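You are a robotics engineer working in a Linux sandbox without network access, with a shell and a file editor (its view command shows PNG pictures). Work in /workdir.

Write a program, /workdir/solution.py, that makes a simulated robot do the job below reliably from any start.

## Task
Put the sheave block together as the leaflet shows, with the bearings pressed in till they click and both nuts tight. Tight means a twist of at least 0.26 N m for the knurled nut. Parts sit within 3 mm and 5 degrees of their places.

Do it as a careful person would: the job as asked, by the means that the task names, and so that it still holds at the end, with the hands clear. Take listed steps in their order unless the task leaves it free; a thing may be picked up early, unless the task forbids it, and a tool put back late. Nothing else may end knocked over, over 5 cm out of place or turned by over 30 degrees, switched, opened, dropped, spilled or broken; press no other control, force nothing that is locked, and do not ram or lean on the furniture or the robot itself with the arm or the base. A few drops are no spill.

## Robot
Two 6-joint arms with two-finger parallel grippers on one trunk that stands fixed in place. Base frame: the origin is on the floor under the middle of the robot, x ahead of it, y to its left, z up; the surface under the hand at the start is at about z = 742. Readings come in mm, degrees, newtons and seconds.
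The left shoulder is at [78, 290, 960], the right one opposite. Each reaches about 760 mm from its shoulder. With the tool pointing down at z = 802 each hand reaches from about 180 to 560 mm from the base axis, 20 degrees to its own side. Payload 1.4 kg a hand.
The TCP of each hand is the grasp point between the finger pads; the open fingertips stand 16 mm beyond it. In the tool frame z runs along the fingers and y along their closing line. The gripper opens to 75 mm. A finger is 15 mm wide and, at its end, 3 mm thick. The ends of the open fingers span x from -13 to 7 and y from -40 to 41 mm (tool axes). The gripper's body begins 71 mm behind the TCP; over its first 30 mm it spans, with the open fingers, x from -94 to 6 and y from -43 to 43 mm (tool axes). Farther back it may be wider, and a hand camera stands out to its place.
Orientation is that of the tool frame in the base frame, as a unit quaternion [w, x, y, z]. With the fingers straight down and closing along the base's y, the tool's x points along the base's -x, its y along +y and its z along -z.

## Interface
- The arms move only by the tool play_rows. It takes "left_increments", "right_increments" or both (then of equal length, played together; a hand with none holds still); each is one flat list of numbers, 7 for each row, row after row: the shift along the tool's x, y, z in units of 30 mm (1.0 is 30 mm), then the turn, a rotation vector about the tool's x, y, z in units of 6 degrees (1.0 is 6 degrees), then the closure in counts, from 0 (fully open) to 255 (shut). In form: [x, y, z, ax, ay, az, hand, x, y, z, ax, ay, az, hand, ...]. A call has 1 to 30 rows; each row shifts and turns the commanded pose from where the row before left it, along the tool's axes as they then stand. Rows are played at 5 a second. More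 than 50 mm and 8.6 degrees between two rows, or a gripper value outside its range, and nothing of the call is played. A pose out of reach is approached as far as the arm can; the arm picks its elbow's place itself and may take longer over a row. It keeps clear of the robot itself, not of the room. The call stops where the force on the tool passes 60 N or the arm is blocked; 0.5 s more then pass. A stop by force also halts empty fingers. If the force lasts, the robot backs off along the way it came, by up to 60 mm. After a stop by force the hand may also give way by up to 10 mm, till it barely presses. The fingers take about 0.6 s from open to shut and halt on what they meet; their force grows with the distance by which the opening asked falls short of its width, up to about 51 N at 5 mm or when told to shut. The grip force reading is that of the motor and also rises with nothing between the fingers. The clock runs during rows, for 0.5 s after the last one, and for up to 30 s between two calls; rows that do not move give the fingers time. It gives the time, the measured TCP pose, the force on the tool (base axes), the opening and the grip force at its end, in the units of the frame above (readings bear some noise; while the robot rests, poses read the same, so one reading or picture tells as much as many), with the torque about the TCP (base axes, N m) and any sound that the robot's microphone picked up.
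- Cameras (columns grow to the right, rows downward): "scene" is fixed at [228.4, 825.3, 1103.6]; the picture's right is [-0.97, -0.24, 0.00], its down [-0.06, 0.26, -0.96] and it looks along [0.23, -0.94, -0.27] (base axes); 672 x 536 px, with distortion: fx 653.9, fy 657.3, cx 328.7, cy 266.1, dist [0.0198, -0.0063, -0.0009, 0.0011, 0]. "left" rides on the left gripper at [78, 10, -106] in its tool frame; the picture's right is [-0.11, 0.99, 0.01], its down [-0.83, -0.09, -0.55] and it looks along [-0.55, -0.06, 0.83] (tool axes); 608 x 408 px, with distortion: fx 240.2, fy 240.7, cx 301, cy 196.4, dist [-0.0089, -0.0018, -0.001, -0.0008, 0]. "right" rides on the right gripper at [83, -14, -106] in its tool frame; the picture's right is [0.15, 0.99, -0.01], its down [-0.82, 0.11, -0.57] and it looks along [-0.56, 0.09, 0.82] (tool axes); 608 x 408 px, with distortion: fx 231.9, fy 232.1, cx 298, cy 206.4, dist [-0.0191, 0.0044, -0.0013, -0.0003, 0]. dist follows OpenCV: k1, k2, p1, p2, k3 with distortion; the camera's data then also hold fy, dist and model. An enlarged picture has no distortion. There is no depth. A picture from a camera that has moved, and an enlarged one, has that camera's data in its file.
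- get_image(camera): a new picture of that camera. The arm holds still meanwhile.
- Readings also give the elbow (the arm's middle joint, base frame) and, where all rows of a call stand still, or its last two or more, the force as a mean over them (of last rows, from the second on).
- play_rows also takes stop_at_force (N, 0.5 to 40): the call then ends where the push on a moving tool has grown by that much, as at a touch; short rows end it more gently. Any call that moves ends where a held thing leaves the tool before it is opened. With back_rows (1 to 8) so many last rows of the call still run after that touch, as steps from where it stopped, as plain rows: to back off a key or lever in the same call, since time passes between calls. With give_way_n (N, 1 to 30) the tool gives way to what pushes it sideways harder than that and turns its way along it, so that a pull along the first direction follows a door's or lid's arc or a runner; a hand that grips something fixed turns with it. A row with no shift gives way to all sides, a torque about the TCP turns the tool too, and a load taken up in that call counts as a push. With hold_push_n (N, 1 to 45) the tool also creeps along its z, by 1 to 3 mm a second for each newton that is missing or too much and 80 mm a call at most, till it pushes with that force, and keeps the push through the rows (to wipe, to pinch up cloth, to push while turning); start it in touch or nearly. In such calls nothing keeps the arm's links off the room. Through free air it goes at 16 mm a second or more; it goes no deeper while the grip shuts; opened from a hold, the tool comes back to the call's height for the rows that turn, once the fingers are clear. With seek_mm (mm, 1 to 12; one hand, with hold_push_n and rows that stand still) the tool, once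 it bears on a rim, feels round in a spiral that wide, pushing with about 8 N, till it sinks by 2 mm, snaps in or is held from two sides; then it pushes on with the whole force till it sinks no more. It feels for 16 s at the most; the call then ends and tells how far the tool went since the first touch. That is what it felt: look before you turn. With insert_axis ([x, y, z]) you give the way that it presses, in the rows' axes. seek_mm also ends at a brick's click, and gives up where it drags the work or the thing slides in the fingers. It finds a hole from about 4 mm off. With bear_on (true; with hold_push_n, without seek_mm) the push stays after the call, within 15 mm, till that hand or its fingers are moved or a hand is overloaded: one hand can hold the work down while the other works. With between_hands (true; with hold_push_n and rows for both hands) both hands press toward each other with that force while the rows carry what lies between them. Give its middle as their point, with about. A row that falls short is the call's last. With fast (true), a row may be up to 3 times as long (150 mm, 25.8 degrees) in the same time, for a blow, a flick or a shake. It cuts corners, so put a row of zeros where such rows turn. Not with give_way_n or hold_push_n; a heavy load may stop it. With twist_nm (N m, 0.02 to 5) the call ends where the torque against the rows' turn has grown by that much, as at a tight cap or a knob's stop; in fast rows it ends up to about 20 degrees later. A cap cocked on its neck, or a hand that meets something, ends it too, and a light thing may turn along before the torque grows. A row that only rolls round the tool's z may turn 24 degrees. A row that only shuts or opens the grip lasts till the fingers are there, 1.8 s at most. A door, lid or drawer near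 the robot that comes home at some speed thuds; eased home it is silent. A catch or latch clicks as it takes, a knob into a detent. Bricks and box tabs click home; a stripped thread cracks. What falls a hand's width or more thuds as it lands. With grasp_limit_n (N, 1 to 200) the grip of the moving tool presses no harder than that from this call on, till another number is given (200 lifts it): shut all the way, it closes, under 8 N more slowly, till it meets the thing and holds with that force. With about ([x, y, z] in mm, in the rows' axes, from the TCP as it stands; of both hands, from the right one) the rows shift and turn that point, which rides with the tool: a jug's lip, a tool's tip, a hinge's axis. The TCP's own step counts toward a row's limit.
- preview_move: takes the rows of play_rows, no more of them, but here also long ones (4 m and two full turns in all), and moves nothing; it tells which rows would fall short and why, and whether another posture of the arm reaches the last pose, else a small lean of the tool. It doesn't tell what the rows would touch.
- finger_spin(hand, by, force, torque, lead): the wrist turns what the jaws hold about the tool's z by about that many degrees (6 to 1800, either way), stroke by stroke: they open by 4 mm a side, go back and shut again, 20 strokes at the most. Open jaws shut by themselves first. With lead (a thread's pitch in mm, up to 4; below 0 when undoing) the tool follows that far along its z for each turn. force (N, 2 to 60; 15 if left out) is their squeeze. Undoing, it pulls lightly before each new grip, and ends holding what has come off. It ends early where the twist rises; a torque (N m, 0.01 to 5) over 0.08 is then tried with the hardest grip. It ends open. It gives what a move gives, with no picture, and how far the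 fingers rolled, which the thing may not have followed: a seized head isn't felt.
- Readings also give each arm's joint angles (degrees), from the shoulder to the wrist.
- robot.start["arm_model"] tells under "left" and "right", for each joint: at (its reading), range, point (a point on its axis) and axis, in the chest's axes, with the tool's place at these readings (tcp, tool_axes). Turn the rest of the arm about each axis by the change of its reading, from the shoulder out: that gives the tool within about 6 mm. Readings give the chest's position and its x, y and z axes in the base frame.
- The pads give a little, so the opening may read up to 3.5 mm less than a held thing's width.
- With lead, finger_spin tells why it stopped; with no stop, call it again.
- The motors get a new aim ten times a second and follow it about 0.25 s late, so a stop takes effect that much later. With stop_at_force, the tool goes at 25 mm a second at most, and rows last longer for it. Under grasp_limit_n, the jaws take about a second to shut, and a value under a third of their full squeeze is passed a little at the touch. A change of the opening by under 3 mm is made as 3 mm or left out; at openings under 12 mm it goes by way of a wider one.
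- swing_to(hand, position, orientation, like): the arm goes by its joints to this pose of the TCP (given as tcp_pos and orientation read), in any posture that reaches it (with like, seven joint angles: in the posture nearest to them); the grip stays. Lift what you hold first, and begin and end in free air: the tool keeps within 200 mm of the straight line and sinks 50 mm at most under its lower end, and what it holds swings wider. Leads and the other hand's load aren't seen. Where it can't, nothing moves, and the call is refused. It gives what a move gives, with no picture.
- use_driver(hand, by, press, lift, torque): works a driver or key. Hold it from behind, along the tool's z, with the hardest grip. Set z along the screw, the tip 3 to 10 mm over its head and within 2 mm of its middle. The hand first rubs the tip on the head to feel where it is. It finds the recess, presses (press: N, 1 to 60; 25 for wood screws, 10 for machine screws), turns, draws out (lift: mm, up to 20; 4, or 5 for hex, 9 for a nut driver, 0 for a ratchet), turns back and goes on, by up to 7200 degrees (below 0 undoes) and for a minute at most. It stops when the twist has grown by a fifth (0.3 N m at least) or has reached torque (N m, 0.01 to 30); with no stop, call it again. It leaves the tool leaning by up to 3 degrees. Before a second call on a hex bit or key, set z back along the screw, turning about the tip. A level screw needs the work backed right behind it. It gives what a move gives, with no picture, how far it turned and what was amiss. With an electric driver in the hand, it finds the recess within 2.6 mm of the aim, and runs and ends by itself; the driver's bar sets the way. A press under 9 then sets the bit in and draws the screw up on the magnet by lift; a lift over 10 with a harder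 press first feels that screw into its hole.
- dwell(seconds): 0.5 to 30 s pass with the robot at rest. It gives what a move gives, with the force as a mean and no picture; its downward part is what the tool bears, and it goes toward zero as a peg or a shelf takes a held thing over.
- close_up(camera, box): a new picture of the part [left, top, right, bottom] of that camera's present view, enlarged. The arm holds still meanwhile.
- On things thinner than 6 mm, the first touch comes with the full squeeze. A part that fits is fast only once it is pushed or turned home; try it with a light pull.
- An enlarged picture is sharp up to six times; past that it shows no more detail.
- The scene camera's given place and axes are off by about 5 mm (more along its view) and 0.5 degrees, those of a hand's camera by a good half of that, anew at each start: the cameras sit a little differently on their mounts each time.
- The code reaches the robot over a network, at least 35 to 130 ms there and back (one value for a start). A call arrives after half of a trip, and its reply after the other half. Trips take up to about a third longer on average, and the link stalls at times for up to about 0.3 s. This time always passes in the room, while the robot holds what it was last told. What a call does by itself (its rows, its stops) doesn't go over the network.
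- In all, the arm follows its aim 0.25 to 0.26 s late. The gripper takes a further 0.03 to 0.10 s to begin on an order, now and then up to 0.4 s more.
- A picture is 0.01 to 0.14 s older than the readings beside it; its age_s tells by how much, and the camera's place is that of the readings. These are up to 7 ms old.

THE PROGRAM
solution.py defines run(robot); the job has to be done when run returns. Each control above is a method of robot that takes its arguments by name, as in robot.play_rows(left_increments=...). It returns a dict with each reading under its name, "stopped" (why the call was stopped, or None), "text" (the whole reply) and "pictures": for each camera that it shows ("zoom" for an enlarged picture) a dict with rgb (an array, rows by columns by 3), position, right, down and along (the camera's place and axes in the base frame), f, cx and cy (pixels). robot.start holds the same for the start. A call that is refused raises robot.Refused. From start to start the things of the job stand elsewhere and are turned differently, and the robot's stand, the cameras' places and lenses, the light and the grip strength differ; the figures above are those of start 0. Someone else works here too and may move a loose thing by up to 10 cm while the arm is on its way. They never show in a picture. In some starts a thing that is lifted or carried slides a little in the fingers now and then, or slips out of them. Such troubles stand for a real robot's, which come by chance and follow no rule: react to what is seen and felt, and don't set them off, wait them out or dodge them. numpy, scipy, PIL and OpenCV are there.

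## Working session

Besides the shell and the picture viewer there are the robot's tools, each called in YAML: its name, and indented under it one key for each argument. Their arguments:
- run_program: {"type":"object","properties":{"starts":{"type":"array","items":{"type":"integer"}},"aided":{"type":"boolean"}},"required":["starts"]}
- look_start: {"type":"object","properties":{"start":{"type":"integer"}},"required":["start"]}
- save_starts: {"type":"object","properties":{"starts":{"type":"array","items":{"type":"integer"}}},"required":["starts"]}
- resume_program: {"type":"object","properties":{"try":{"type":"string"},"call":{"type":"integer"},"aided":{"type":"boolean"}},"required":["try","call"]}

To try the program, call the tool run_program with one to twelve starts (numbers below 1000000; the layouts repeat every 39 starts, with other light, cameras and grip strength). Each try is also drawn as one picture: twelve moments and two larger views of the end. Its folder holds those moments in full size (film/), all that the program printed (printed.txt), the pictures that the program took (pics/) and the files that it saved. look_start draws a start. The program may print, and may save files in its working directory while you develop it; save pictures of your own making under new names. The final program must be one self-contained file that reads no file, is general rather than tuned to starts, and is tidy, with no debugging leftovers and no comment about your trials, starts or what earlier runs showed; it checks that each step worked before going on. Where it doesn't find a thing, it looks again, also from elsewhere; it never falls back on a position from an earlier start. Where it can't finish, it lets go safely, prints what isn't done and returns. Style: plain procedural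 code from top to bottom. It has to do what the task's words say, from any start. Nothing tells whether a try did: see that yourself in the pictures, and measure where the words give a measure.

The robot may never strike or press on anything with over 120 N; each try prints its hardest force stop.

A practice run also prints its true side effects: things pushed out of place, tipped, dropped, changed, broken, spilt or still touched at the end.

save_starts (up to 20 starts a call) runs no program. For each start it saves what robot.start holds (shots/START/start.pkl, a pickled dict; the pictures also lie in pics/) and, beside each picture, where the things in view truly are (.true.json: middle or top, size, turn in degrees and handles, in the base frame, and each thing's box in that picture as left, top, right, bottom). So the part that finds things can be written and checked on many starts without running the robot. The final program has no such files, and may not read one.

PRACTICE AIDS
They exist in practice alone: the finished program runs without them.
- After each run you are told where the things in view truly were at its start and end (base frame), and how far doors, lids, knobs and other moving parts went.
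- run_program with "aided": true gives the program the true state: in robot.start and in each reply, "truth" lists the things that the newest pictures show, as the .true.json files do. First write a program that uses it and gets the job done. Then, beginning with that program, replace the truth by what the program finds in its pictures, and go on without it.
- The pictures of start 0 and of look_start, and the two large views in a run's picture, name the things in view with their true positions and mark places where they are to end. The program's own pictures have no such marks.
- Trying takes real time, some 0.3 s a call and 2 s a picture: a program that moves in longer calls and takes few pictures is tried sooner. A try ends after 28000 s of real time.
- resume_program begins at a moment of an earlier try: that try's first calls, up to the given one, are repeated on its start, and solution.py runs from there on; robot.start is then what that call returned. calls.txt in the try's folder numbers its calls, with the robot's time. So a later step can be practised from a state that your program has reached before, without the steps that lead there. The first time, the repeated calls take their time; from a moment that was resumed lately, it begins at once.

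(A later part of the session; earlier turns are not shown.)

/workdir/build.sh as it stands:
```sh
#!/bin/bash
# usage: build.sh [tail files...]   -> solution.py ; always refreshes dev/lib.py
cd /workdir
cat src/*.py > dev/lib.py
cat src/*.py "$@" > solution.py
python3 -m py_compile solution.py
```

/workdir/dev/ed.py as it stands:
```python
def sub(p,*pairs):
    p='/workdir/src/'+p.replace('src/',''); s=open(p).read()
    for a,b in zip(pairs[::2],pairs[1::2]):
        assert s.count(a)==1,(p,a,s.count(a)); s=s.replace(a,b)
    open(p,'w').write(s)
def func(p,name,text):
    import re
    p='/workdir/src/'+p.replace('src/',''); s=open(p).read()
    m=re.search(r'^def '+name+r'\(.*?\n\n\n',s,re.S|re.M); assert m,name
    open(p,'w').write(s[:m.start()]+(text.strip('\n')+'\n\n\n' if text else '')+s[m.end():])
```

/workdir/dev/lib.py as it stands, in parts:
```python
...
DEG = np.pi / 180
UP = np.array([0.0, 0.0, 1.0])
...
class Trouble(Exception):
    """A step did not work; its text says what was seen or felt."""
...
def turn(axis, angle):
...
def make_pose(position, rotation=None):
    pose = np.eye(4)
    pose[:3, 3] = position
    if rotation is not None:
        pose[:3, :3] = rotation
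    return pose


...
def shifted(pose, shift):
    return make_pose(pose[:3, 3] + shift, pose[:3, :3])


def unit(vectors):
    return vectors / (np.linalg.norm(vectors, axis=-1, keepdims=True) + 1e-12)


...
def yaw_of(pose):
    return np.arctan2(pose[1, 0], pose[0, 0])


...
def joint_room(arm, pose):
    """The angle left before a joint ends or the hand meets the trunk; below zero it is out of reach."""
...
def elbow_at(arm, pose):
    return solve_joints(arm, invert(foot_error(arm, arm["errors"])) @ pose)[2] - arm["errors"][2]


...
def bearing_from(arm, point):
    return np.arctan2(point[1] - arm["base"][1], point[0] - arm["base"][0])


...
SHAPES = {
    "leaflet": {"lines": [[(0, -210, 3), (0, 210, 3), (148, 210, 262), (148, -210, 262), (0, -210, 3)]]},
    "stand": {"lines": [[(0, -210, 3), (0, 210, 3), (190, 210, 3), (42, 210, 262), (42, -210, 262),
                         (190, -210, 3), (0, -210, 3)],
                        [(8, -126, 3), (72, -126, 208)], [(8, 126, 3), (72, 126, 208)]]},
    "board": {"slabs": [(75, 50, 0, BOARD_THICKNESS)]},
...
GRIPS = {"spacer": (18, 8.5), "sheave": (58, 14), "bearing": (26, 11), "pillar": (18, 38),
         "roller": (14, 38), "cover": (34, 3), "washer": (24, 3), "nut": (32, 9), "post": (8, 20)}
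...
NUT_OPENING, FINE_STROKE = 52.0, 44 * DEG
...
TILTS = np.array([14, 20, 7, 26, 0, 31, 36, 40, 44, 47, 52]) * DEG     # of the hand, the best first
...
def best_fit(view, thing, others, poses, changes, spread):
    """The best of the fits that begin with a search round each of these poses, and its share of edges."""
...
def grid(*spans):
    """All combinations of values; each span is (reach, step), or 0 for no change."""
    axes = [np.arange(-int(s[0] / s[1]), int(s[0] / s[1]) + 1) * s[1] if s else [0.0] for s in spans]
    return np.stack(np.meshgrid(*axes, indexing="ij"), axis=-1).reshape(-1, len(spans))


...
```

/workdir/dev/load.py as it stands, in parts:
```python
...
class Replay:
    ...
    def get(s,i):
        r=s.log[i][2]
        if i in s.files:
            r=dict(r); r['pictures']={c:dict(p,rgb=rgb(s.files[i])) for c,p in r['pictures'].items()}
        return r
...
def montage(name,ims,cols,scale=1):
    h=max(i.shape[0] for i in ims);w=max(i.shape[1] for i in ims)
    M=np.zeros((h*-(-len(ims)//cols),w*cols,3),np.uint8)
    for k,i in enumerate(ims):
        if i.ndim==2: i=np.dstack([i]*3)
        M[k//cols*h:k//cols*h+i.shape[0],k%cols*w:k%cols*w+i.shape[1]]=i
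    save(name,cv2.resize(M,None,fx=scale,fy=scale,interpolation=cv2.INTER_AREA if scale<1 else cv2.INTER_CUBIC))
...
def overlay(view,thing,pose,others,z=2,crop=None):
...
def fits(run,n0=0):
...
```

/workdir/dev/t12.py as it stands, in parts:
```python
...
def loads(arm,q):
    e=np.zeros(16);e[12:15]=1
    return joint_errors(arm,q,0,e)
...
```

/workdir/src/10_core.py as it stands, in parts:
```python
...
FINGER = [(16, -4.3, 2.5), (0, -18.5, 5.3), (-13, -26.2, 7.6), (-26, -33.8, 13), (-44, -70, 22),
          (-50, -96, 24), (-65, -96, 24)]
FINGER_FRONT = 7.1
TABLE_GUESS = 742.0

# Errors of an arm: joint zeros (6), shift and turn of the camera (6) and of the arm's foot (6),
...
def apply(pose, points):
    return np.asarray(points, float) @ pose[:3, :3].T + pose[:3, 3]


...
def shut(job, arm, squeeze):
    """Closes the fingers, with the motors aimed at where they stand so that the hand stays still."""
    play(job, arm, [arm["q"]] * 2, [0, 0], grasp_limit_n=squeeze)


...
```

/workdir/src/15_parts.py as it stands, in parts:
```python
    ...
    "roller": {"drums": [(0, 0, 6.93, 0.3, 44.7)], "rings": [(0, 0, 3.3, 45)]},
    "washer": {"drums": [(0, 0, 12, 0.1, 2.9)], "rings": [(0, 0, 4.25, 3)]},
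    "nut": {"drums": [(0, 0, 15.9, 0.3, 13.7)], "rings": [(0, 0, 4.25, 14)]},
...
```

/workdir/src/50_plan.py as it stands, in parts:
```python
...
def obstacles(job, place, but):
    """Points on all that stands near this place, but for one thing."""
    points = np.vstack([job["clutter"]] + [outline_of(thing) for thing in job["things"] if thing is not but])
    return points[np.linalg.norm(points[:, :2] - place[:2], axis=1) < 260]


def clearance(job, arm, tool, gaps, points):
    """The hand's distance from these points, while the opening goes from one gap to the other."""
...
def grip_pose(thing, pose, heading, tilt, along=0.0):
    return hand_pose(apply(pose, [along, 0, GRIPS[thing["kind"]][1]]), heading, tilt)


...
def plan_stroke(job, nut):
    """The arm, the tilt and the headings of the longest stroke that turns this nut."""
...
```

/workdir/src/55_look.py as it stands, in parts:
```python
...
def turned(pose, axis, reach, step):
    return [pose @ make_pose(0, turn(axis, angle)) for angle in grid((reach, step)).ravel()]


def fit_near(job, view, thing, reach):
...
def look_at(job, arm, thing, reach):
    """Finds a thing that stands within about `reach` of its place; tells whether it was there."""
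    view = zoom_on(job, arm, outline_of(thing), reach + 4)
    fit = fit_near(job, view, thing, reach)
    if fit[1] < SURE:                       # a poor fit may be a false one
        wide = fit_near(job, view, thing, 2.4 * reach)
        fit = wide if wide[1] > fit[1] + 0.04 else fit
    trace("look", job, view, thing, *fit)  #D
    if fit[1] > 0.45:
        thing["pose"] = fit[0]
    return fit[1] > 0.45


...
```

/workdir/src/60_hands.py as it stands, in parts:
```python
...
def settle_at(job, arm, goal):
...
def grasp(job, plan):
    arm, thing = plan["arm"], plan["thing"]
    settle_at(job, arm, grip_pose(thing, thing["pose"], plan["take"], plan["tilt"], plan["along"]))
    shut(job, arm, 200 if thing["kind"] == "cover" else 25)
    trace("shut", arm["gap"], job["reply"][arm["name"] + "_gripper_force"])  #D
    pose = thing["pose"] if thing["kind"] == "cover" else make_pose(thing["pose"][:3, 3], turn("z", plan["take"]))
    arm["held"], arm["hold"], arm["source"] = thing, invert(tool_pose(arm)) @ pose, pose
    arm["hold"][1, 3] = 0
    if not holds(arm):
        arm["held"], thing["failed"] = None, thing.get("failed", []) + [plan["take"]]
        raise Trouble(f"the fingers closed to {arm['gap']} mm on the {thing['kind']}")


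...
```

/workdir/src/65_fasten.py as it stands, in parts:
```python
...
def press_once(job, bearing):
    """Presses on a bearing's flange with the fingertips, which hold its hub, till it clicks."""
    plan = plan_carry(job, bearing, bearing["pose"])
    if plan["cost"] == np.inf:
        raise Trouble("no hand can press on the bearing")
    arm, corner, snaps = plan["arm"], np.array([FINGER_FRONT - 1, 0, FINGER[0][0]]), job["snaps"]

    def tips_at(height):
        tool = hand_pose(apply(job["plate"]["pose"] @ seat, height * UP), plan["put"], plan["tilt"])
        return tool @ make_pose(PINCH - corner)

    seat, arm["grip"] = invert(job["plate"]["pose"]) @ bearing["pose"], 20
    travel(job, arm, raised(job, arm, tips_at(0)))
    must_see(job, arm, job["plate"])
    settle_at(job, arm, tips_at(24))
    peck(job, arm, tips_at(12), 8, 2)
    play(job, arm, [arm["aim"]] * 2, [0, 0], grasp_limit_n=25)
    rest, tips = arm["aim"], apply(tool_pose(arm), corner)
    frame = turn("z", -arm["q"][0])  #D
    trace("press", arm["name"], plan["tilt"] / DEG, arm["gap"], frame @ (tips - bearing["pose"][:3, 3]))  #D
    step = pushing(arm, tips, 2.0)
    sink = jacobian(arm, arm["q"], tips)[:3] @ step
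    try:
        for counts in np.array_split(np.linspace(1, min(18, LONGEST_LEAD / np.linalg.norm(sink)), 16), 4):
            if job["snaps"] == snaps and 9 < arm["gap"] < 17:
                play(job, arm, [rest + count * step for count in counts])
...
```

View /workdir/v/a.png

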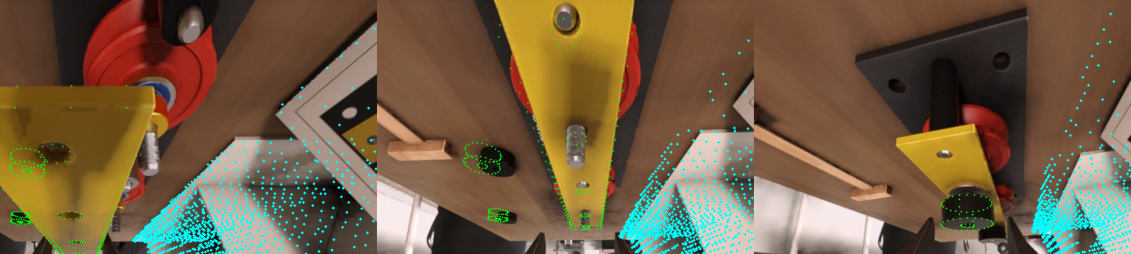

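View /workdir/runs/034_start198/film.png

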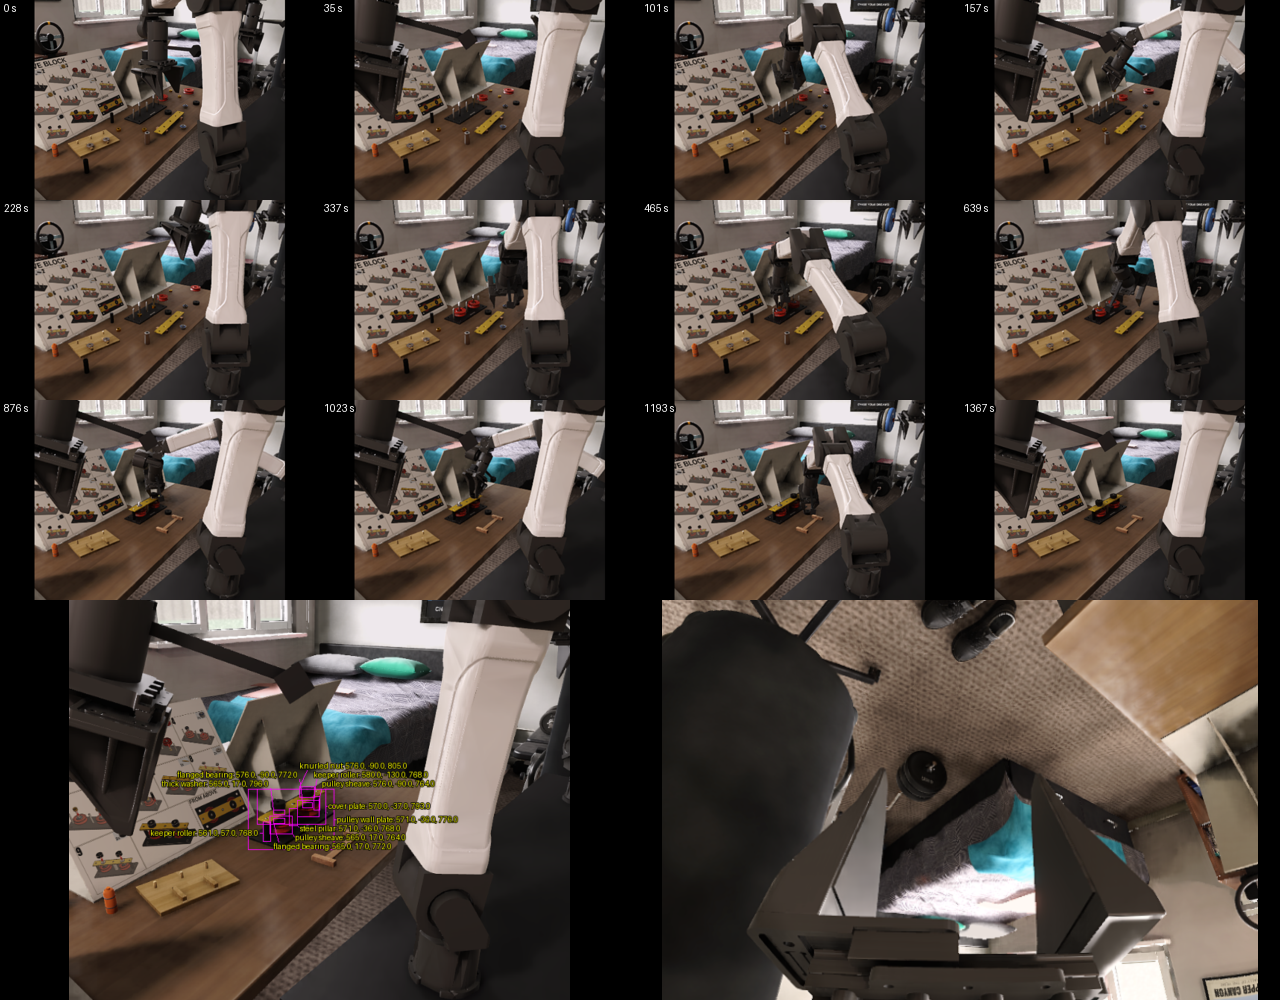

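```bash
cd /workdir && cat > /tmp/e4.py <<'E'
import sys; sys.path.insert(0,'dev')
from ed import *
func('55_look.py','fit_near','''def fit_near(job, view, thing, reach):
    """The thing's best pose within `reach`; a wide search also tries it back at the height of its rest."""
    span, poses = (reach, max(1, reach / 12)), [thing["pose"]]
    level = make_pose((*poses[0][:2, 3], job["table"] + thing["rest"]), turn("z", yaw_of(poses[0])))
    poses += [level] * bool(reach > 9 and abs(level - poses[0])[2, 3] > 2)
    if "slabs" in thing["shape"]:
        poses = [other for pose in poses for other in turned(pose, "z", reach / 75, 0.15)]
        changes, spread = grid(span, span, 0, 0, 0, (0.075, 0.012)), [20, 20, reach / 5, 0.4 * DEG, 0.4 * DEG, 0.2]
    else:
        changes, spread = grid(span, span, (2, 2), 0, 0, 0), [20, 20, 1.5, 0.1 * DEG, 0.1 * DEG, 0.2]
    return best_fit(view, thing, job["things"], poses, changes, spread)
''')
func('50_plan.py','plan_stroke','''def plan_stroke(job, nut):
    """The arm, the tilt and the headings of a long stroke that turns this nut, with a well bent elbow."""
    points, best = obstacles(job, nut["pose"][:3, 3], nut), {"worth": -np.inf}
    for arm, (rank, tilt) in product(job["arms"], enumerate(TILTS)):
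        stroke = []
        for heading in bearing_from(arm, nut["pose"][:3, 3]) + np.arange(88, -89, -8) * DEG:
            tool = grip_pose(nut, nut["pose"], heading, tilt)
            free = (min(joint_room(arm, tool), joint_room(arm, shifted(tool, 30 * UP))) > 3 * DEG
                    and clearance(job, arm, tool, (GRIPS["nut"][0], NUT_OPENING), points) > 2)
            stroke = stroke + [(heading, elbow_at(arm, tool) / DEG)] if free else []
            for count in range(7, len(stroke) + 1):
                headings, elbows = zip(*stroke[-count:])
                worth = count - 0.4 * rank - 0.8 * max(45 - min(elbows), 0)
                if worth > best["worth"]:
                    best = {"worth": worth, "arm": arm, "tilt": tilt, "headings": headings}
    if "arm" not in best:
        raise Trouble("no hand can turn the nut")
    return best["arm"], best["tilt"], best["headings"]
''')
E
python3 /tmp/e4.py; ./build.sh dev/tail_log.py; cat > dev/t86.py <<'E'
from load import *
import time,collections
run='runs/034_start198'; j=pickle.loads(pickle.load(open('runs/034_start198/cks.pkl','rb'))[966])
for f in fits(run,489):
    if f['n'] in (533,534,988,990,1038,1039,1095,1107) and f['thing']['kind']=='plate':
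        j['things']=f['things']; t=time.time()
        print(f['n'],*['%.2f %s'%(s,p[:3,3].round()) for p,s in (fit_near(j,f['view'],f['thing'],r) for r in(5,12,29))],round(time.time()-t,1))
j=pickle.loads(pickle.load(open('runs/034_start198/cks.pkl','rb'))[966]); nut=[t for t in j['things'] if t['kind']=='nut'][0]
for x in(-54,54):
    nut['pose']=j['plate']['pose']@make_pose((x,0,58)); a,t,h=plan_stroke(j,nut); print(a['name'],t/DEG,len(h),[round(elbow_at(a,grip_pose(nut,nut['pose'],k,t))/DEG) for k in h])
z=collections.defaultdict(list)
for d in sorted(glob.glob('runs/027_*')+glob.glob('runs/03[034]_*')):
    c=pickle.load(open(d+'/cks.pkl','rb')); tab=pickle.loads(c[min(c)])['table']; last=None
    for b in pickle.load(open(d+'/fits.pkl','rb')):
        f=pickle.loads(b)
        if f['tag']=='held' and last and last['tag']=='look' and last['thing']['kind']==f['thing']['kind']: z[f['thing']['kind'],f['thing']['rest']].append(last['pose'][2,3]-tab-last['thing']['rest'])
        last=f
for k in sorted(z): print(k,len(z[k]),np.round([np.mean(z[k]),np.std(z[k])],1),end='; ')
E
python3 dev/t86.py
```

```text
533 0.19 [579. -31. 742.] 0.34 [571. -32. 739.] 0.69 [568. -33. 739.] 2.4
534 0.15 [582. -30. 743.] 0.43 [570. -33. 739.] 0.68 [569. -33. 739.] 2.3
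988 0.25 [575. -30. 738.] 0.51 [580. -31. 740.] 0.43 [580. -31. 739.] 1.3
990 0.35 [585. -28. 741.] 0.46 [591. -27. 742.] 0.61 [588. -28. 743.] 1.3
1038 0.17 [595. -25. 745.] 0.30 [580. -30. 739.] 0.41 [567. -31. 739.] 2.7
1039 0.16 [593. -29. 745.] 0.30 [580. -30. 739.] 0.44 [568. -31. 739.] 2.6
1095 0.28 [574. -27. 739.] 0.41 [578. -29. 742.] 0.55 [581. -28. 741.] 1.3
1107 0.16 [587. -24. 743.] 0.33 [574. -30. 738.] 0.57 [569. -31. 738.] 2.7Traceback (most recent call last):
  File "/workdir/dev/t86.py", line 10, in <module>
    nut['pose']=j['plate']['pose']@make_pose((x,0,58)); a,t,h=plan_stroke(j,nut); print(a['name'],t/DEG,len(h),[round(elbow_at(a,grip_pose(nut,nut['pose'],k,t))/DEG) for k in h])
                                                              ~~~~~~~~~~~^^^^^^^
  File "/workdir/dev/lib.py", line 1162, in plan_stroke
    raise Trouble("no hand can turn the nut")
lib.Trouble: no hand can turn the nut
```

```bash
cd /workdir && python3 - <<'E'
import sys; sys.path.insert(0,'dev')
from ed import *
sub('55_look.py','''def fit_near(job, view, thing, reach):
    """The thing's best pose within `reach`; a wide search also tries it back at the height of its rest."""
    span, poses = (reach, max(1, reach / 12)), [thing["pose"]]
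    level = make_pose((*poses[0][:2, 3], job["table"] + thing["rest"]), turn("z", yaw_of(poses[0])))
    poses += [level] * bool(reach > 9 and abs(level - poses[0])[2, 3] > 2)
''','''def fit_near(job, view, thing, start, reach):
    """The thing's best pose within `reach` of this one; a wide search also tries it level on its rest."""
    level = make_pose((*start[:2, 3], job["table"] + thing["rest"]), turn("z", yaw_of(start)))
    span, poses = (reach, max(1, reach / 12)), [start] + [level] * bool(reach > 9 and abs(level - start)[2, 3] > 2)
''','fit = fit_near(job, view, thing, reach)','fit = fit_near(job, view, thing, thing["pose"], reach)',
'wide = fit_near(job, view, thing, 2.4 * reach)','wide = fit_near(job, view, thing, fit_near(job, view, thing, thing["pose"], 2.4 * reach)[0], 4)')
s=open('dev/t86.py').read()
s=s.replace("(fit_near(j,f['view'],f['thing'],r) for r in(5,12,29))","(fit_near(j,f['view'],f['thing'],fit_near(j,f['view'],f['thing'],f['thing']['pose'],r)[0],4) for r in(12,29))").replace("for x in(-54,54):","for x in [j['todo'][0][1][0][0]]:")
open('dev/t86.py','w').write(s)
E
./build.sh dev/tail_log.py; python3 dev/t86.py
```

```text
533 0.69 [568. -33. 739.] 0.69 [568. -33. 739.] 2.5
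534 0.68 [569. -33. 739.] 0.68 [569. -33. 739.] 2.4
988 0.70 [580. -31. 741.] 0.70 [580. -31. 741.] 1.4
990 0.67 [587. -29. 744.] 0.68 [587. -29. 744.] 1.4
1038 0.32 [577. -30. 739.] 0.61 [569. -31. 738.] 2.8
1039 0.32 [576. -30. 739.] 0.63 [569. -31. 738.] 2.8
1095 0.69 [581. -29. 742.] 0.69 [581. -29. 742.] 1.4
1107 0.57 [569. -31. 738.] 0.57 [569. -31. 738.] 2.9
left 47.0 17 [46, 60, 70, 78, 83, 88, 91, 92, 93, 93, 91, 88, 85, 79, 72, 63, 49]
('bearing', np.float64(0.0)) 32 [-0.4  0.7]; ('cover', np.int64(12)) 20 [-0.7  0.9]; ('nut', np.float64(0.0)) 28 [-0.2  0.6]; ('pillar', np.float64(0.0)) 15 [0.3 0.5]; ('roller', np.float64(0.0)) 29 [-0.4  0.6]; ('roller', np.float64(8.0)) 3 [-0.5  0.3]; ('sheave', np.float64(0.0)) 32 [-0.8  1.1]; ('spacer', np.float64(0.0)) 66 [-0.3  0.7]; ('washer', np.float64(0.0)) 3 [-2.6  1. ]; ('washer', np.float64(16.0)) 34 [-0.9  0.5]; 
```

```bash
cd /workdir && cat > dev/t87.py <<'E'
from load import *
ims=[]
for run,n0 in (('runs/034_start198',489),('runs/030_start224',0)):
  c=pickle.load(open(run+'/cks.pkl','rb')); tab=pickle.loads(c[min(c)])['table']
  for f in fits(run,n0):
    if f['tag']=='look' and f['thing']['kind']=='washer' and f['thing']['rest']==0:
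        v=f['view']; p=f['pose']; ray=p[:3,3]-v['camera'][:3,3]; out=[]
        for dz in (-3,-2,-1,0,1):
            q=shifted(p,ray*(tab+dz-p[2,3])/ray[2]); r,s=best_fit(v,f['thing'],f['things'],[q],grid((1,.5),(1,.5),0,0,0,0),[20,20,.01,.001,.001,.1]); out.append('%d:%.2f'%(dz,s))
            if dz==0: keep=r
        print(run[5:],f['n'],(p[2,3]-tab).round(1),'%.2f'%f['share'],*out)
        im=overlay(v,f['thing'],keep,f['things'],1)
  ims.append(im)
montage('a',ims,2,1)
E
python3 dev/t87.py
```

```text
034_start198 616 -1.6 0.77 -3:0.80 -2:0.84 -1:0.85 0:0.82 1:0.68
034_start198 618 -2.6 0.84 -3:0.84 -2:0.80 -1:0.87 0:0.79 1:0.60
034_start198 627 -2.2 0.85 -3:0.83 -2:0.85 -1:0.87 0:0.70 1:0.69
034_start198 629 -4.0 0.79 -3:0.82 -2:0.83 -1:0.67 0:0.57 1:0.46
030_start224 503 -3.7 0.73 -3:0.79 -2:0.79 -1:0.83 0:0.78 1:0.64
030_start224 505 -1.9 0.88 -3:0.73 -2:0.88 -1:0.84 0:0.72 1:0.74
```

View /workdir/v/a.png

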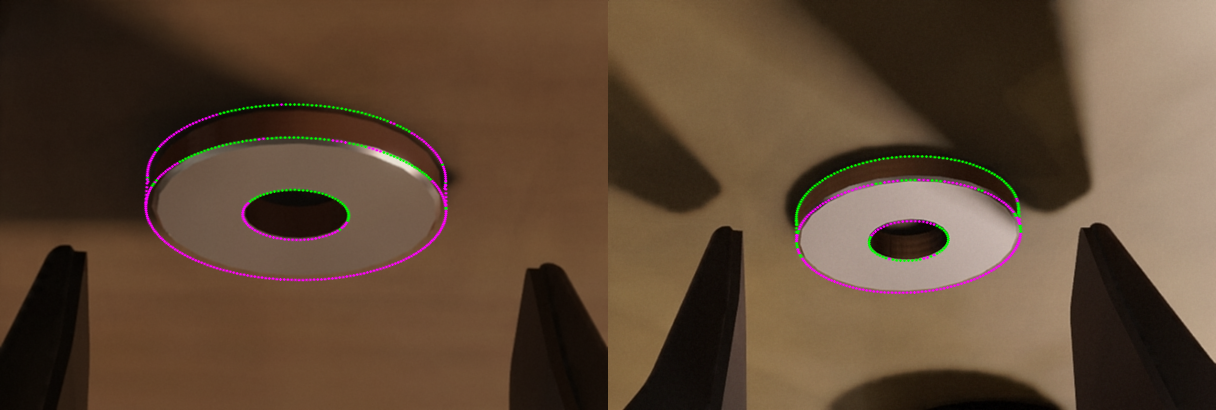

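```bash
cd /workdir && cat > dev/t88.py <<'E'
from load import *
data=[]
for run in sorted(glob.glob('runs/030_*')+glob.glob('runs/03[34]_*')):
  c=pickle.load(open(run+'/cks.pkl','rb')); tab=pickle.loads(c[min(c)])['table']; n0=pickle.load(open(run+'/log.pkl','rb'))[0].get('n0',0); k=0
  for f in fits(run,n0):
    if f['thing']['kind']=='washer' and f['share']>0.6 and (f['tag']=='look' or f['tag']=='held' and (k:=k+1)<5): data.append((f,tab))
hole=(0,0,4.25,3)
M={'old':SHAPES['washer'],'A':{'drums':[(0,0,11.9,0.4,2.4)],'rings':[hole,(0,0,11.3,3)]},
'B':{'drums':[(0,0,11.9,0.3,0.4)],'rings':[hole,(0,0,11.35,3)],'cores':[(0,0,11.8,0.4,2.5)]},
'C':{'drums':[(0,0,11.7,0.1,2.9)],'rings':[hole]},'D':{'drums':[(0,0,11.9,0.2,2.5)],'rings':[hole,(0,0,11.45,3)]}}
for m,sh in M.items():
    r={'board':[],'table':[],'held':[]}
    for f,tab in data:
        t=dict(f['thing'],shape=sh); oth=[o for o in f['things'] if o is not f['thing']]; v=f['view']; p=f['pose']; ray=p[:3,3]-v['camera'][:3,3]
        if f['tag']=='look':
            q=shifted(p,ray*(tab+t['rest']-p[2,3])/ray[2]); q,s=best_fit(v,t,oth,[q],grid((4,1),(4,1),(2,2),0,0,0),[20,20,1.5,.002,.002,.2]); r['board' if t['rest'] else 'table'].append((q[2,3]-tab-t['rest'],s))
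        else:
            q,s=best_fit(v,t,oth,[p],grid((4,.5),(1,.5),0,0,0,0),[3,1,3,.03,.03,.01]); r['held'].append(((q-p)[:3,3]@unit(ray),s))
    print(m,*['%s %d dz %.2f sd %.2f sh %.2f |'%(k,len(a),np.mean(a,0)[0],np.std(a,0)[0],np.mean(a,0)[1]) for k,a in r.items()])
E
python3 dev/t88.py
```

```text
old board 36 dz -0.79 sd 0.57 sh 0.77 | table 6 dz -2.53 sd 0.85 sh 0.81 | held 34 dz -0.77 sd 1.00 sh 0.88 |
A board 36 dz 1.31 sd 0.48 sh 0.82 | table 6 dz 0.28 sd 0.98 sh 0.88 | held 34 dz -2.51 sd 0.84 sh 0.81 |
B board 36 dz 1.34 sd 0.59 sh 0.81 | table 6 dz 0.27 sd 1.09 sh 0.87 | held 34 dz -2.62 sd 0.88 sh 0.91 |
C board 36 dz 0.82 sd 0.96 sh 0.81 | table 6 dz -1.05 sd 0.89 sh 0.84 | held 34 dz -2.40 sd 0.97 sh 0.90 |
D board 36 dz 0.79 sd 0.43 sh 0.84 | table 6 dz -0.37 sd 0.91 sh 0.90 | held 34 dz -1.82 sd 0.62 sh 0.87 |
```

```bash
cd /workdir && python3 - <<'E'
import sys; sys.path.insert(0,'dev')
from ed import *
sub('15_parts.py','"washer": {"drums": [(0, 0, 12, 0.1, 2.9)], "rings": [(0, 0, 4.25, 3)]}','"washer": {"drums": [(0, 0, 12, 0.2, 2.5)], "rings": [(0, 0, 4.25, 3), (0, 0, 11.55, 3)]}')
sub('60_hands.py','''    settle_at(job, arm, grip_pose(thing, thing["pose"], plan["take"], plan["tilt"], plan["along"]))
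    shut(job, arm, 200 if''','''    tool = grip_pose(thing, thing["pose"], plan["take"], plan["tilt"], plan["along"])
    settle_at(job, arm, shifted(tool, max(job["table"] - apply(tool, FINGER_CORNER)[2] - 0.5, 0) * UP))
    shut(job, arm, 200 if''')
sub('10_core.py','FINGER_FRONT = 7.1\n','FINGER_FRONT = 7.1\nFINGER_CORNER = np.array([6.1, 0.0, 16.0])  # the lowest point of a hand that leans forward\n')
sub('65_fasten.py','''arm, corner, snaps = plan["arm"], np.array([FINGER_FRONT - 1, 0, FINGER[0][0]]), job["snaps"]''','''arm, snaps = plan["arm"], job["snaps"]''')
s=open('src/65_fasten.py').read().replace('PINCH - corner','PINCH - FINGER_CORNER').replace(', corner)',', FINGER_CORNER)'); open('src/65_fasten.py','w').write(s)
E
grep -n "corner" src/65_fasten.py; ./build.sh dev/tail_log.py; grep -n -A8 "^def height_of" src/*.py | cut -d- -f3- | cut -c1-160; python3 - <<'E'
used=[0,1,3,4,10,20,29,42,43,44,45,51,57,68,74,77,78,79,80,81,85,86,87,89,91,92,94,116,155]+list(range(198,205))+[208,211,213,224,233]
full=[199,233,198,224,208,213,211,202,200,201,203,204]
print(sorted(set(range(39))-{s%39 for s in full})); print(sorted(set(range(39))-{s%39 for s in used}))
E
```

```text
src/45_find.py:2:def height_of(thing):
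    return max(solid[-1] for key in ("drums", "slabs", "rings") for solid in thing["shape"].get(key, []))


def outline_of(thing):
    return apply(thing["pose"], shape_edges(thing["shape"], (0, 999, 0), 4)[:, :3])


def views_of(views, thing):
[0, 1, 2, 10, 11, 12, 14, 15, 17, 19, 20, 21, 22, 23, 24, 25, 26, 27, 28, 30, 31, 32, 33, 34, 35, 36, 37]
[15, 17, 19, 21, 22, 23, 24, 25, 26, 27, 28, 30, 31, 32, 33, 34, 36, 37]
```

run_program:
  starts: [249,251,253,255,256,257,258,259]

```text
start 249: the program ran to its end; ended at 1584 s after 1362 calls; force stops 0; side effects: none; picture: runs/036_start249/film.png
truly, at the start (base frame, mm): pulley wall plate middle [496.0, -20.0, 769.0], turned -85.0 degrees; cover plate middle [352.0, -88.0, 747.0], turned 77.0 degrees; steel pillar middle [450.0, 263.0, 756.0], turned -43.0 degrees; brass spacer middle [514.0, 331.0, 738.0], turned 112.0 degrees; brass spacer middle [317.0, -432.0, 738.0], turned 3.0 degrees; pulley sheave middle [539.0, -315.0, 742.0], turned -93.0 degrees; keeper roller middle [377.0, 94.0, 755.0], turned -2.0 degrees; thick washer middle [505.0, 232.0, 750.0], turned -104.0 degrees; brass spacer middle [442.0, -193.0, 738.0], turned -25.0 degrees; brass spacer middle [489.0, -221.0, 738.0], turned -35.0 degrees; pulley sheave middle [524.0, -430.0, 742.0], turned 164.0 degrees; keeper roller middle [366.0, 204.0, 755.0], turned 36.0 degrees; thick washer middle [489.0, 168.0, 750.0], turned 98.0 degrees; flanged bearing middle [432.0, 224.0, 741.0], turned 91.0 degrees; knurled nut middle [462.0, -444.0, 740.0], turned -166.0 degrees; flanged bearing middle [345.0, 59.0, 741.0], turned 94.0 degrees
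truly, at the end (base frame, mm): pulley wall plate middle [489.0, -16.0, 769.0], turned -87.0 degrees; cover plate middle [489.0, -16.0, 786.0], turned 93.0 degrees; steel pillar middle [489.0, -16.0, 762.0], turned -75.0 degrees; brass spacer middle [485.0, 38.0, 744.0], turned 67.0 degrees; brass spacer middle [492.0, -70.0, 779.0], turned 57.0 degrees; pulley sheave middle [492.0, -69.0, 758.0], turned -36.0 degrees; keeper roller middle [495.0, -110.0, 761.0], turned -34.0 degrees; thick washer middle [486.0, 38.0, 790.0], turned -110.0 degrees; pulley sheave middle [486.0, 38.0, 758.0], turned -125.0 degrees; keeper roller middle [483.0, 78.0, 761.0], turned 24.0 degrees; thick washer middle [492.0, -70.0, 790.0], turned 90.0 degrees; flanged bearing middle [486.0, 38.0, 766.0], turned -10.0 degrees; knurled nut middle [485.0, 38.0, 799.0], turned -111.0 degrees; flanged bearing middle [492.0, -69.0, 766.0], turned 67.0 degrees; knurled nut middle [492.0, -70.0, 799.0], turned -120.0 degrees; leaflet middle [464.0, 678.0, 866.0], turned 90.0 degrees
The sheave block is together: both bearings clicked and both nuts are tight.

start 251: the program ran to its end; ended at 1422 s after 1223 calls; force stops 0; side effects: none; picture: runs/036_start251/film.png
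truly, at the start (base frame, mm): pulley wall plate middle [475.0, -59.0, 780.0], turned 82.0 degrees; cover plate middle [365.0, 28.0, 757.0], turned 102.0 degrees; steel pillar middle [324.0, 172.0, 766.0], turned 118.0 degrees; brass spacer middle [327.0, 257.0, 748.0], turned 61.0 degrees; brass spacer middle [342.0, -396.0, 748.0], turned -158.0 degrees; pulley sheave middle [463.0, -231.0, 752.0], turned -17.0 degrees; keeper roller middle [554.0, 107.0, 766.0], turned 66.0 degrees; thick washer middle [473.0, 291.0, 761.0], turned -89.0 degrees; brass spacer middle [346.0, -204.0, 748.0], turned 111.0 degrees; brass spacer middle [505.0, 138.0, 748.0], turned -93.0 degrees; pulley sheave middle [495.0, -446.0, 752.0], turned -63.0 degrees; keeper roller middle [385.0, 181.0, 766.0], turned 171.0 degrees; thick washer middle [481.0, 235.0, 761.0], turned -83.0 degrees; flanged bearing middle [440.0, 97.0, 751.0], turned 165.0 degrees; knurled nut middle [400.0, -327.0, 750.0], turned 163.0 degrees; flanged bearing middle [407.0, 344.0, 751.0], turned -46.0 degrees
truly, at the end (base frame, mm): pulley wall plate middle [473.0, -59.0, 780.0], turned 80.0 degrees; cover plate middle [473.0, -59.0, 797.0], turned 80.0 degrees; steel pillar middle [473.0, -59.0, 772.0], turned 86.0 degrees; brass spacer middle [464.0, -112.0, 754.0], turned -108.0 degrees; pulley sheave middle [464.0, -112.0, 768.0], turned 13.0 degrees; keeper roller middle [490.0, 33.0, 772.0], turned 55.0 degrees; thick washer middle [483.0, -6.0, 800.0], turned -100.0 degrees; brass spacer middle [483.0, -6.0, 754.0], turned 135.0 degrees; brass spacer middle [483.0, -6.0, 789.0], turned -120.0 degrees; pulley sheave middle [483.0, -6.0, 768.0], turned 7.0 degrees; keeper roller middle [457.0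, -152.0, 772.0], turned 124.0 degrees; thick washer middle [463.0, -112.0, 800.0], turned -112.0 degrees; flanged bearing middle [464.0, -112.0, 776.0], turned 140.0 degrees; knurled nut middle [464.0, -112.0, 809.0], turned -171.0 degrees; flanged bearing middle [483.0, -6.0, 776.0], turned -90.0 degrees; knurled nut middle [483.0, -6.0, 809.0], turned -135.0 degrees
The sheave block is together: both bearings clicked and both nuts are tight.

start 253: the program ran to its end; ended at 1811 s after 1544 calls; force stops 0; side effects: none; picture: runs/036_start253/film.png
truly, at the start (base frame, mm): pulley wall plate middle [489.0, -23.0, 785.0], turned -107.0 degrees; cover plate middle [356.0, -26.0, 762.0], turned -97.0 degrees; steel pillar middle [437.0, 420.0, 771.0], turned 149.0 degrees; brass spacer middle [515.0, 160.0, 753.0], turned 50.0 degrees; brass spacer middle [317.0, 106.0, 753.0], turned 15.0 degrees; pulley sheave middle [447.0, -249.0, 757.0], turned -92.0 degrees; keeper roller middle [299.0, 140.0, 771.0], turned -154.0 degrees; thick washer middle [480.0, 300.0, 766.0], turned 91.0 degrees; brass spacer middle [457.0, 154.0, 753.0], turned 89.0 degrees; brass spacer middle [298.0, 309.0, 753.0], turned -130.0 degrees; pulley sheave middle [339.0, -191.0, 757.0], turned -150.0 degrees; keeper roller middle [522.0, 147.0, 771.0], turned 45.0 degrees; thick washer middle [485.0, 242.0, 766.0], turned -86.0 degrees; flanged bearing middle [347.0, 150.0, 756.0], turned 43.0 degrees; knurled nut middle [538.0, -270.0, 755.0], turned 91.0 degrees; flanged bearing middle [393.0, -328.0, 756.0], turned -10.0 degrees
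truly, at the end (base frame, mm): pulley wall plate middle [487.0, -20.0, 785.0], turned -107.0 degrees; cover plate middle [487.0, -19.0, 802.0], turned -107.0 degrees; steel pillar middle [488.0, -20.0, 777.0], turned 75.0 degrees; brass spacer middle [471.0, -71.0, 794.0], turned 43.0 degrees; brass spacer middle [471.0, -71.0, 759.0], turned -76.0 degrees; pulley sheave middle [471.0, -71.0, 773.0], turned -61.0 degrees; keeper roller middle [459.0, -109.0, 777.0], turned 170.0 degrees; thick washer middle [503.0, 32.0, 805.0], turned 60.0 degrees; brass spacer middle [503.0, 32.0, 759.0], turned 78.0 degrees; pulley sheave middle [503.0, 32.0, 773.0], turned -158.0 degrees; keeper roller middle [516.0, 70.0, 777.0], turned 36.0 degrees; thick washer middle [471.0, -71.0, 805.0], turned -109.0 degrees; flanged bearing middle [503.0, 32.0, 781.0], turned 48.0 degrees; knurled nut middle [503.0, 32.0, 814.0], turned 92.0 degrees; knurled nut middle [471.0, -71.0, 814.0], turned -152.0 degrees; leaflet middle [433.0, 697.0, 881.0], turned 79.0 degrees
Attempt 1 at a sheave failed: the left arm stopped: stopped in row 8 (left hand): the held thing left the tool; the commanded pose is now the measured one.
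Attempt 1 at a bearing failed: the bearing is not where it was.
The sheave block is together: both bearings clicked and both nuts are tight.

start 255: the program ran to its end; ended at 1605 s after 1399 calls; force stops 0; side effects: none; picture: runs/036_start255/film.png
truly, at the start (base frame, mm): pulley wall plate middle [467.0, -18.0, 778.0], turned -93.0 degrees; cover plate middle [333.0, 9.0, 756.0], turned 95.0 degrees; steel pillar middle [386.0, 236.0, 764.0], turned 138.0 degrees; brass spacer middle [348.0, 246.0, 747.0], turned -176.0 degrees; brass spacer middle [398.0, 62.0, 747.0], turned -110.0 degrees; pulley sheave middle [329.0, -139.0, 751.0], turned -107.0 degrees; keeper roller middle [376.0, 330.0, 764.0], turned 171.0 degrees; thick washer middle [475.0, 287.0, 759.0], turned -120.0 degrees; brass spacer middle [269.0, -163.0, 747.0], turned -76.0 degrees; brass spacer middle [399.0, -196.0, 747.0], turned 135.0 degrees; pulley sheave middle [490.0, -411.0, 751.0], turned -150.0 degrees; keeper roller middle [318.0, 149.0, 764.0], turned 15.0 degrees; thick washer middle [443.0, 234.0, 759.0], turned 48.0 degrees; flanged bearing middle [377.0, -94.0, 750.0], turned -100.0 degrees; knurled nut middle [280.0, -351.0, 749.0], turned -25.0 degrees; flanged bearing middle [364.0, -336.0, 750.0], turned 138.0 degrees
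truly, at the end (base frame, mm): pulley wall plate middle [466.0, -16.0, 778.0], turned -94.0 degrees; cover plate middle [466.0, -16.0, 795.0], turned 86.0 degrees; steel pillar middle [466.0, -16.0, 770.0], turned 113.0 degrees; brass spacer middle [469.0, 38.0, 753.0], turned -86.0 degrees; pulley sheave middle [469.0, 38.0, 767.0], turned -115.0 degrees; keeper roller middle [472.0, 78.0, 770.0], turned 135.0 degrees; thick washer middle [462.0, -70.0, 798.0], turned -135.0 degrees; brass spacer middle [462.0, -70.0, 788.0], turned -112.0 degrees; pulley sheave middle [462.0, -70.0, 767.0], turned -85.0 degrees; keeper roller middle [460.0, -110.0, 770.0], turned -31.0 degrees; thick washer middle [469.0, 38.0, 798.0], turned 53.0 degrees; knurled nut middle [462.0, -70.0, 807.0], turned 126.0 degrees; flanged bearing middle [462.0, -70.0, 775.0], turned 177.0 degrees; knurled nut middle [469.0, 38.0, 807.0], turned -146.0 degrees; leaflet middle [488.0, 724.0, 874.0], turned 88.0 degrees; air tank middle [554.0, 441.0, 764.0], turned 117.0 degrees
Attempt 1 at a sheave failed: the sheave is not where it was.
While pressing a bearing in, the left arm stopped: stopped in row 12 (left hand): the arm was blocked; the commanded pose is now the measured one.
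The sheave block is together: both bearings clicked and both nuts are tight.

start 256: the program ran to its end; ended at 1692 s after 1518 calls; force stops 0; side effects: none; picture: runs/036_start256/film.png
truly, at the start (base frame, mm): pulley wall plate middle [472.0, -31.0, 767.0], turned -80.0 degrees; cover plate middle [291.0, 18.0, 744.0], turned 82.0 degrees; steel pillar middle [304.0, 155.0, 753.0], turned 78.0 degrees; brass spacer middle [387.0, 362.0, 735.0], turned -138.0 degrees; brass spacer middle [310.0, -266.0, 735.0], turned -80.0 degrees; pulley sheave middle [333.0, -162.0, 739.0], turned -102.0 degrees; keeper roller middle [537.0, 304.0, 761.0], turned -157.0 degrees; thick washer middle [486.0, 316.0, 748.0], turned 90.0 degrees; brass spacer middle [384.0, -48.0, 735.0], turned 42.0 degrees; brass spacer middle [381.0, 182.0, 735.0], turned -34.0 degrees; pulley sheave middle [416.0, -221.0, 739.0], turned 90.0 degrees; keeper roller middle [365.0, 287.0, 753.0], turned -12.0 degrees; thick washer middle [477.0, 254.0, 748.0], turned -97.0 degrees; flanged bearing middle [256.0, -236.0, 738.0], turned -124.0 degrees; knurled nut middle [371.0, -399.0, 737.0], turned 33.0 degrees; flanged bearing middle [469.0, -319.0, 738.0], turned 15.0 degrees
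truly, at the end (base frame, mm): pulley wall plate middle [471.0, -31.0, 767.0], turned -81.0 degrees; cover plate middle [471.0, -32.0, 784.0], turned 99.0 degrees; steel pillar middle [471.0, -31.0, 759.0], turned 49.0 degrees; brass spacer middle [479.0, -85.0, 777.0], turned -71.0 degrees; pulley sheave middle [463.0, 22.0, 755.0], turned -87.0 degrees; keeper roller middle [486.0, -124.0, 759.0], turned 146.0 degrees; thick washer middle [462.0, 22.0, 787.0], turned 92.0 degrees; brass spacer middle [480.0, -84.0, 741.0], turned 32.0 degrees; brass spacer middle [463.0, 22.0, 741.0], turned -51.0 degrees; pulley sheave middle [480.0, -85.0, 755.0], turned 132.0 degrees; keeper roller middle [456.0, 62.0, 759.0], turned -45.0 degrees; thick washer middle [479.0, -84.0, 787.0], turned -105.0 degrees; flanged bearing middle [463.0, 22.0, 764.0], turned -80.0 degrees; knurled nut middle [479.0, -85.0, 796.0], turned 70.0 degrees; knurled nut middle [462.0, 22.0, 796.0], turned -153.0 degrees; leaflet middle [467.0, 756.0, 863.0], turned 89.0 degrees
Attempt 1 at a bearing failed: the bearing is not where it was.
The sheave block is together: both bearings clicked and both nuts are tight.

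start 257: the program ran to its end; ended at 1273 s after 1025 calls; force stops 0; side effects: none; picture: runs/036_start257/film.png
truly, at the start (base frame, mm): pulley wall plate middle [472.0, 74.0, 771.0], turned -89.0 degrees; cover plate middle [332.0, 36.0, 749.0], turned -122.0 degrees; steel pillar middle [525.0, 460.0, 757.0], turned -163.0 degrees; brass spacer middle [434.0, -341.0, 740.0], turned -107.0 degrees; brass spacer middle [393.0, 381.0, 740.0], turned -97.0 degrees; pulley sheave middle [465.0, -236.0, 744.0], turned 154.0 degrees; keeper roller middle [343.0, 172.0, 757.0], turned 161.0 degrees; thick washer middle [488.0, 340.0, 752.0], turned -67.0 degrees; brass spacer middle [375.0, 237.0, 740.0], turned -153.0 degrees; brass spacer middle [535.0, 200.0, 740.0], turned 13.0 degrees; pulley sheave middle [436.0, -88.0, 744.0], turned 147.0 degrees; keeper roller middle [328.0, 277.0, 757.0], turned 81.0 degrees; thick washer middle [495.0, 278.0, 752.0], turned -97.0 degrees; flanged bearing middle [347.0, -226.0, 743.0], turned 77.0 degrees; knurled nut middle [577.0, -73.0, 742.0], turned -100.0 degrees; flanged bearing middle [389.0, 316.0, 743.0], turned 102.0 degrees
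truly, at the end (base frame, mm): pulley wall plate middle [470.0, 77.0, 771.0], turned -90.0 degrees; cover plate middle [471.0, 77.0, 788.0], turned -90.0 degrees; brass spacer middle [471.0, 23.0, 781.0], turned -64.0 degrees; pulley sheave middle [471.0, 23.0, 760.0], turned -165.0 degrees; keeper roller middle [471.0, -17.0, 763.0], turned 137.0 degrees; thick washer middle [470.0, 131.0, 792.0], turned -84.0 degrees; brass spacer middle [470.0, 131.0, 746.0], turned -155.0 degrees; brass spacer middle [470.0, 131.0, 781.0], turned -10.0 degrees; pulley sheave middle [470.0, 131.0, 760.0], turned 143.0 degrees; keeper roller middle [470.0, 171.0, 763.0], turned 89.0 degrees; thick washer middle [471.0, 23.0, 792.0], turned -118.0 degrees; flanged bearing middle [471.0, 23.0, 768.0], turned 102.0 degrees; knurled nut middle [471.0, 23.0, 800.0], turned -85.0 degrees; flanged bearing middle [470.0, 131.0, 768.0], turned 77.0 degrees; knurled nut middle [470.0, 131.0, 800.0], turned -179.0 degrees; leaflet middle [444.0, 805.0, 867.0], turned 91.0 degrees
The sheave block is together: both bearings clicked and both nuts are tight.

start 258: the program ran to its end; ended at 1672 s after 1372 calls; force stops 0; side effects: none; picture: runs/036_start258/film.png
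truly, at the start (base frame, mm): pulley wall plate middle [494.0, -50.0, 770.0], turned 90.0 degrees; cover plate middle [359.0, -87.0, 748.0], turned 69.0 degrees; steel pillar middle [329.0, 352.0, 757.0], turned 60.0 degrees; brass spacer middle [454.0, 136.0, 739.0], turned -47.0 degrees; brass spacer middle [335.0, 36.0, 739.0], turned -64.0 degrees; pulley sheave middle [520.0, -339.0, 743.0], turned -52.0 degrees; keeper roller middle [336.0, 278.0, 756.0], turned -104.0 degrees; thick washer middle [451.0, 282.0, 752.0], turned 91.0 degrees; brass spacer middle [453.0, -217.0, 739.0], turned -62.0 degrees; brass spacer middle [387.0, -229.0, 739.0], turned -8.0 degrees; pulley sheave middle [417.0, -354.0, 743.0], turned -138.0 degrees; keeper roller middle [395.0, 128.0, 756.0], turned -8.0 degrees; thick washer middle [456.0, 222.0, 752.0], turned 96.0 degrees; flanged bearing middle [382.0, 340.0, 742.0], turned -149.0 degrees; knurled nut middle [506.0, -241.0, 741.0], turned 127.0 degrees; flanged bearing middle [331.0, 120.0, 742.0], turned -137.0 degrees
truly, at the end (base frame, mm): pulley wall plate middle [493.0, -49.0, 770.0], turned 89.0 degrees; cover plate middle [494.0, -49.0, 787.0], turned 89.0 degrees; brass spacer middle [494.0, 5.0, 780.0], turned -59.0 degrees; brass spacer middle [492.0, -103.0, 780.0], turned -81.0 degrees; pulley sheave middle [494.0, 5.0, 759.0], turned 7.0 degrees; keeper roller middle [495.0, 45.0, 762.0], turned -113.0 degrees; thick washer middle [494.0, 5.0, 791.0], turned 78.0 degrees; keeper roller middle [492.0, -143.0, 762.0], turned -42.0 degrees; thick washer middle [492.0, -103.0, 791.0], turned 87.0 degrees; flanged bearing middle [494.0, 5.0, 767.0], turned -92.0 degrees; knurled nut middle [493.0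, -103.0, 800.0], turned 130.0 degrees; flanged bearing middle [492.0, -103.0, 767.0], turned -179.0 degrees; knurled nut middle [494.0, 5.0, 800.0], turned 122.0 degrees; leaflet middle [377.0, 787.0, 867.0], turned 86.0 degrees; air tank middle [541.0, 439.0, 757.0], turned 119.0 degrees
Attempt 1 at a bearing failed: the fingers closed to 13.0 mm on the bearing.
Attempt 2 at a bearing failed: the bearing is not where it was.
Attempt 3 at a bearing failed: the bearing is not where it was.
The sheave block is together: both bearings clicked and both nuts are tight.

start 259: the program ran to its end; ended at 1629 s after 1475 calls; force stops 0; side effects: none; picture: runs/036_start259/film.png
truly, at the start (base frame, mm): pulley wall plate middle [470.0, -6.0, 782.0], turned -100.0 degrees; cover plate middle [317.0, -17.0, 760.0], turned -101.0 degrees; steel pillar middle [389.0, 94.0, 769.0], turned -73.0 degrees; brass spacer middle [533.0, -53.0, 751.0], turned -20.0 degrees; brass spacer middle [380.0, 33.0, 751.0], turned -91.0 degrees; pulley sheave middle [270.0, -331.0, 755.0], turned -99.0 degrees; keeper roller middle [341.0, 151.0, 768.0], turned 8.0 degrees; thick washer middle [471.0, 253.0, 763.0], turned 63.0 degrees; brass spacer middle [336.0, 275.0, 751.0], turned -102.0 degrees; brass spacer middle [292.0, 112.0, 751.0], turned 127.0 degrees; pulley sheave middle [350.0, -310.0, 755.0], turned -138.0 degrees; keeper roller middle [423.0, 281.0, 768.0], turned -74.0 degrees; thick washer middle [467.0, 193.0, 763.0], turned 95.0 degrees; flanged bearing middle [267.0, -209.0, 754.0], turned -89.0 degrees; knurled nut middle [318.0, -198.0, 753.0], turned -42.0 degrees; flanged bearing middle [381.0, -93.0, 754.0], turned 81.0 degrees
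truly, at the end (base frame, mm): pulley wall plate middle [467.0, -5.0, 782.0], turned -102.0 degrees; cover plate middle [467.0, -5.0, 799.0], turned -102.0 degrees; steel pillar middle [467.0, -6.0, 775.0], turned -89.0 degrees; brass spacer middle [456.0, -58.0, 792.0], turned 20.0 degrees; brass spacer middle [478.0, 47.0, 757.0], turned -73.0 degrees; pulley sheave middle [478.0, 47.0, 771.0], turned 39.0 degrees; keeper roller middle [447.0, -97.0, 774.0], turned -23.0 degrees; thick washer middle [478.0, 48.0, 803.0], turned 46.0 degrees; brass spacer middle [478.0, 47.0, 792.0], turned -169.0 degrees; brass spacer middle [456.0, -58.0, 757.0], turned 93.0 degrees; pulley sheave middle [456.0, -58.0, 771.0], turned -117.0 degrees; keeper roller middle [486.0, 87.0, 774.0], turned -101.0 degrees; thick washer middle [456.0, -58.0, 803.0], turned 76.0 degrees; flanged bearing middle [478.0, 47.0, 779.0], turned -38.0 degrees; knurled nut middle [456.0, -58.0, 812.0], turned -46.0 degrees; flanged bearing middle [456.0, -58.0, 779.0], turned 92.0 degrees
Attempt 1 at a spacer failed: the spacer is not where it was.
The sheave block is together: both bearings clicked and both nuts are tight.
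```

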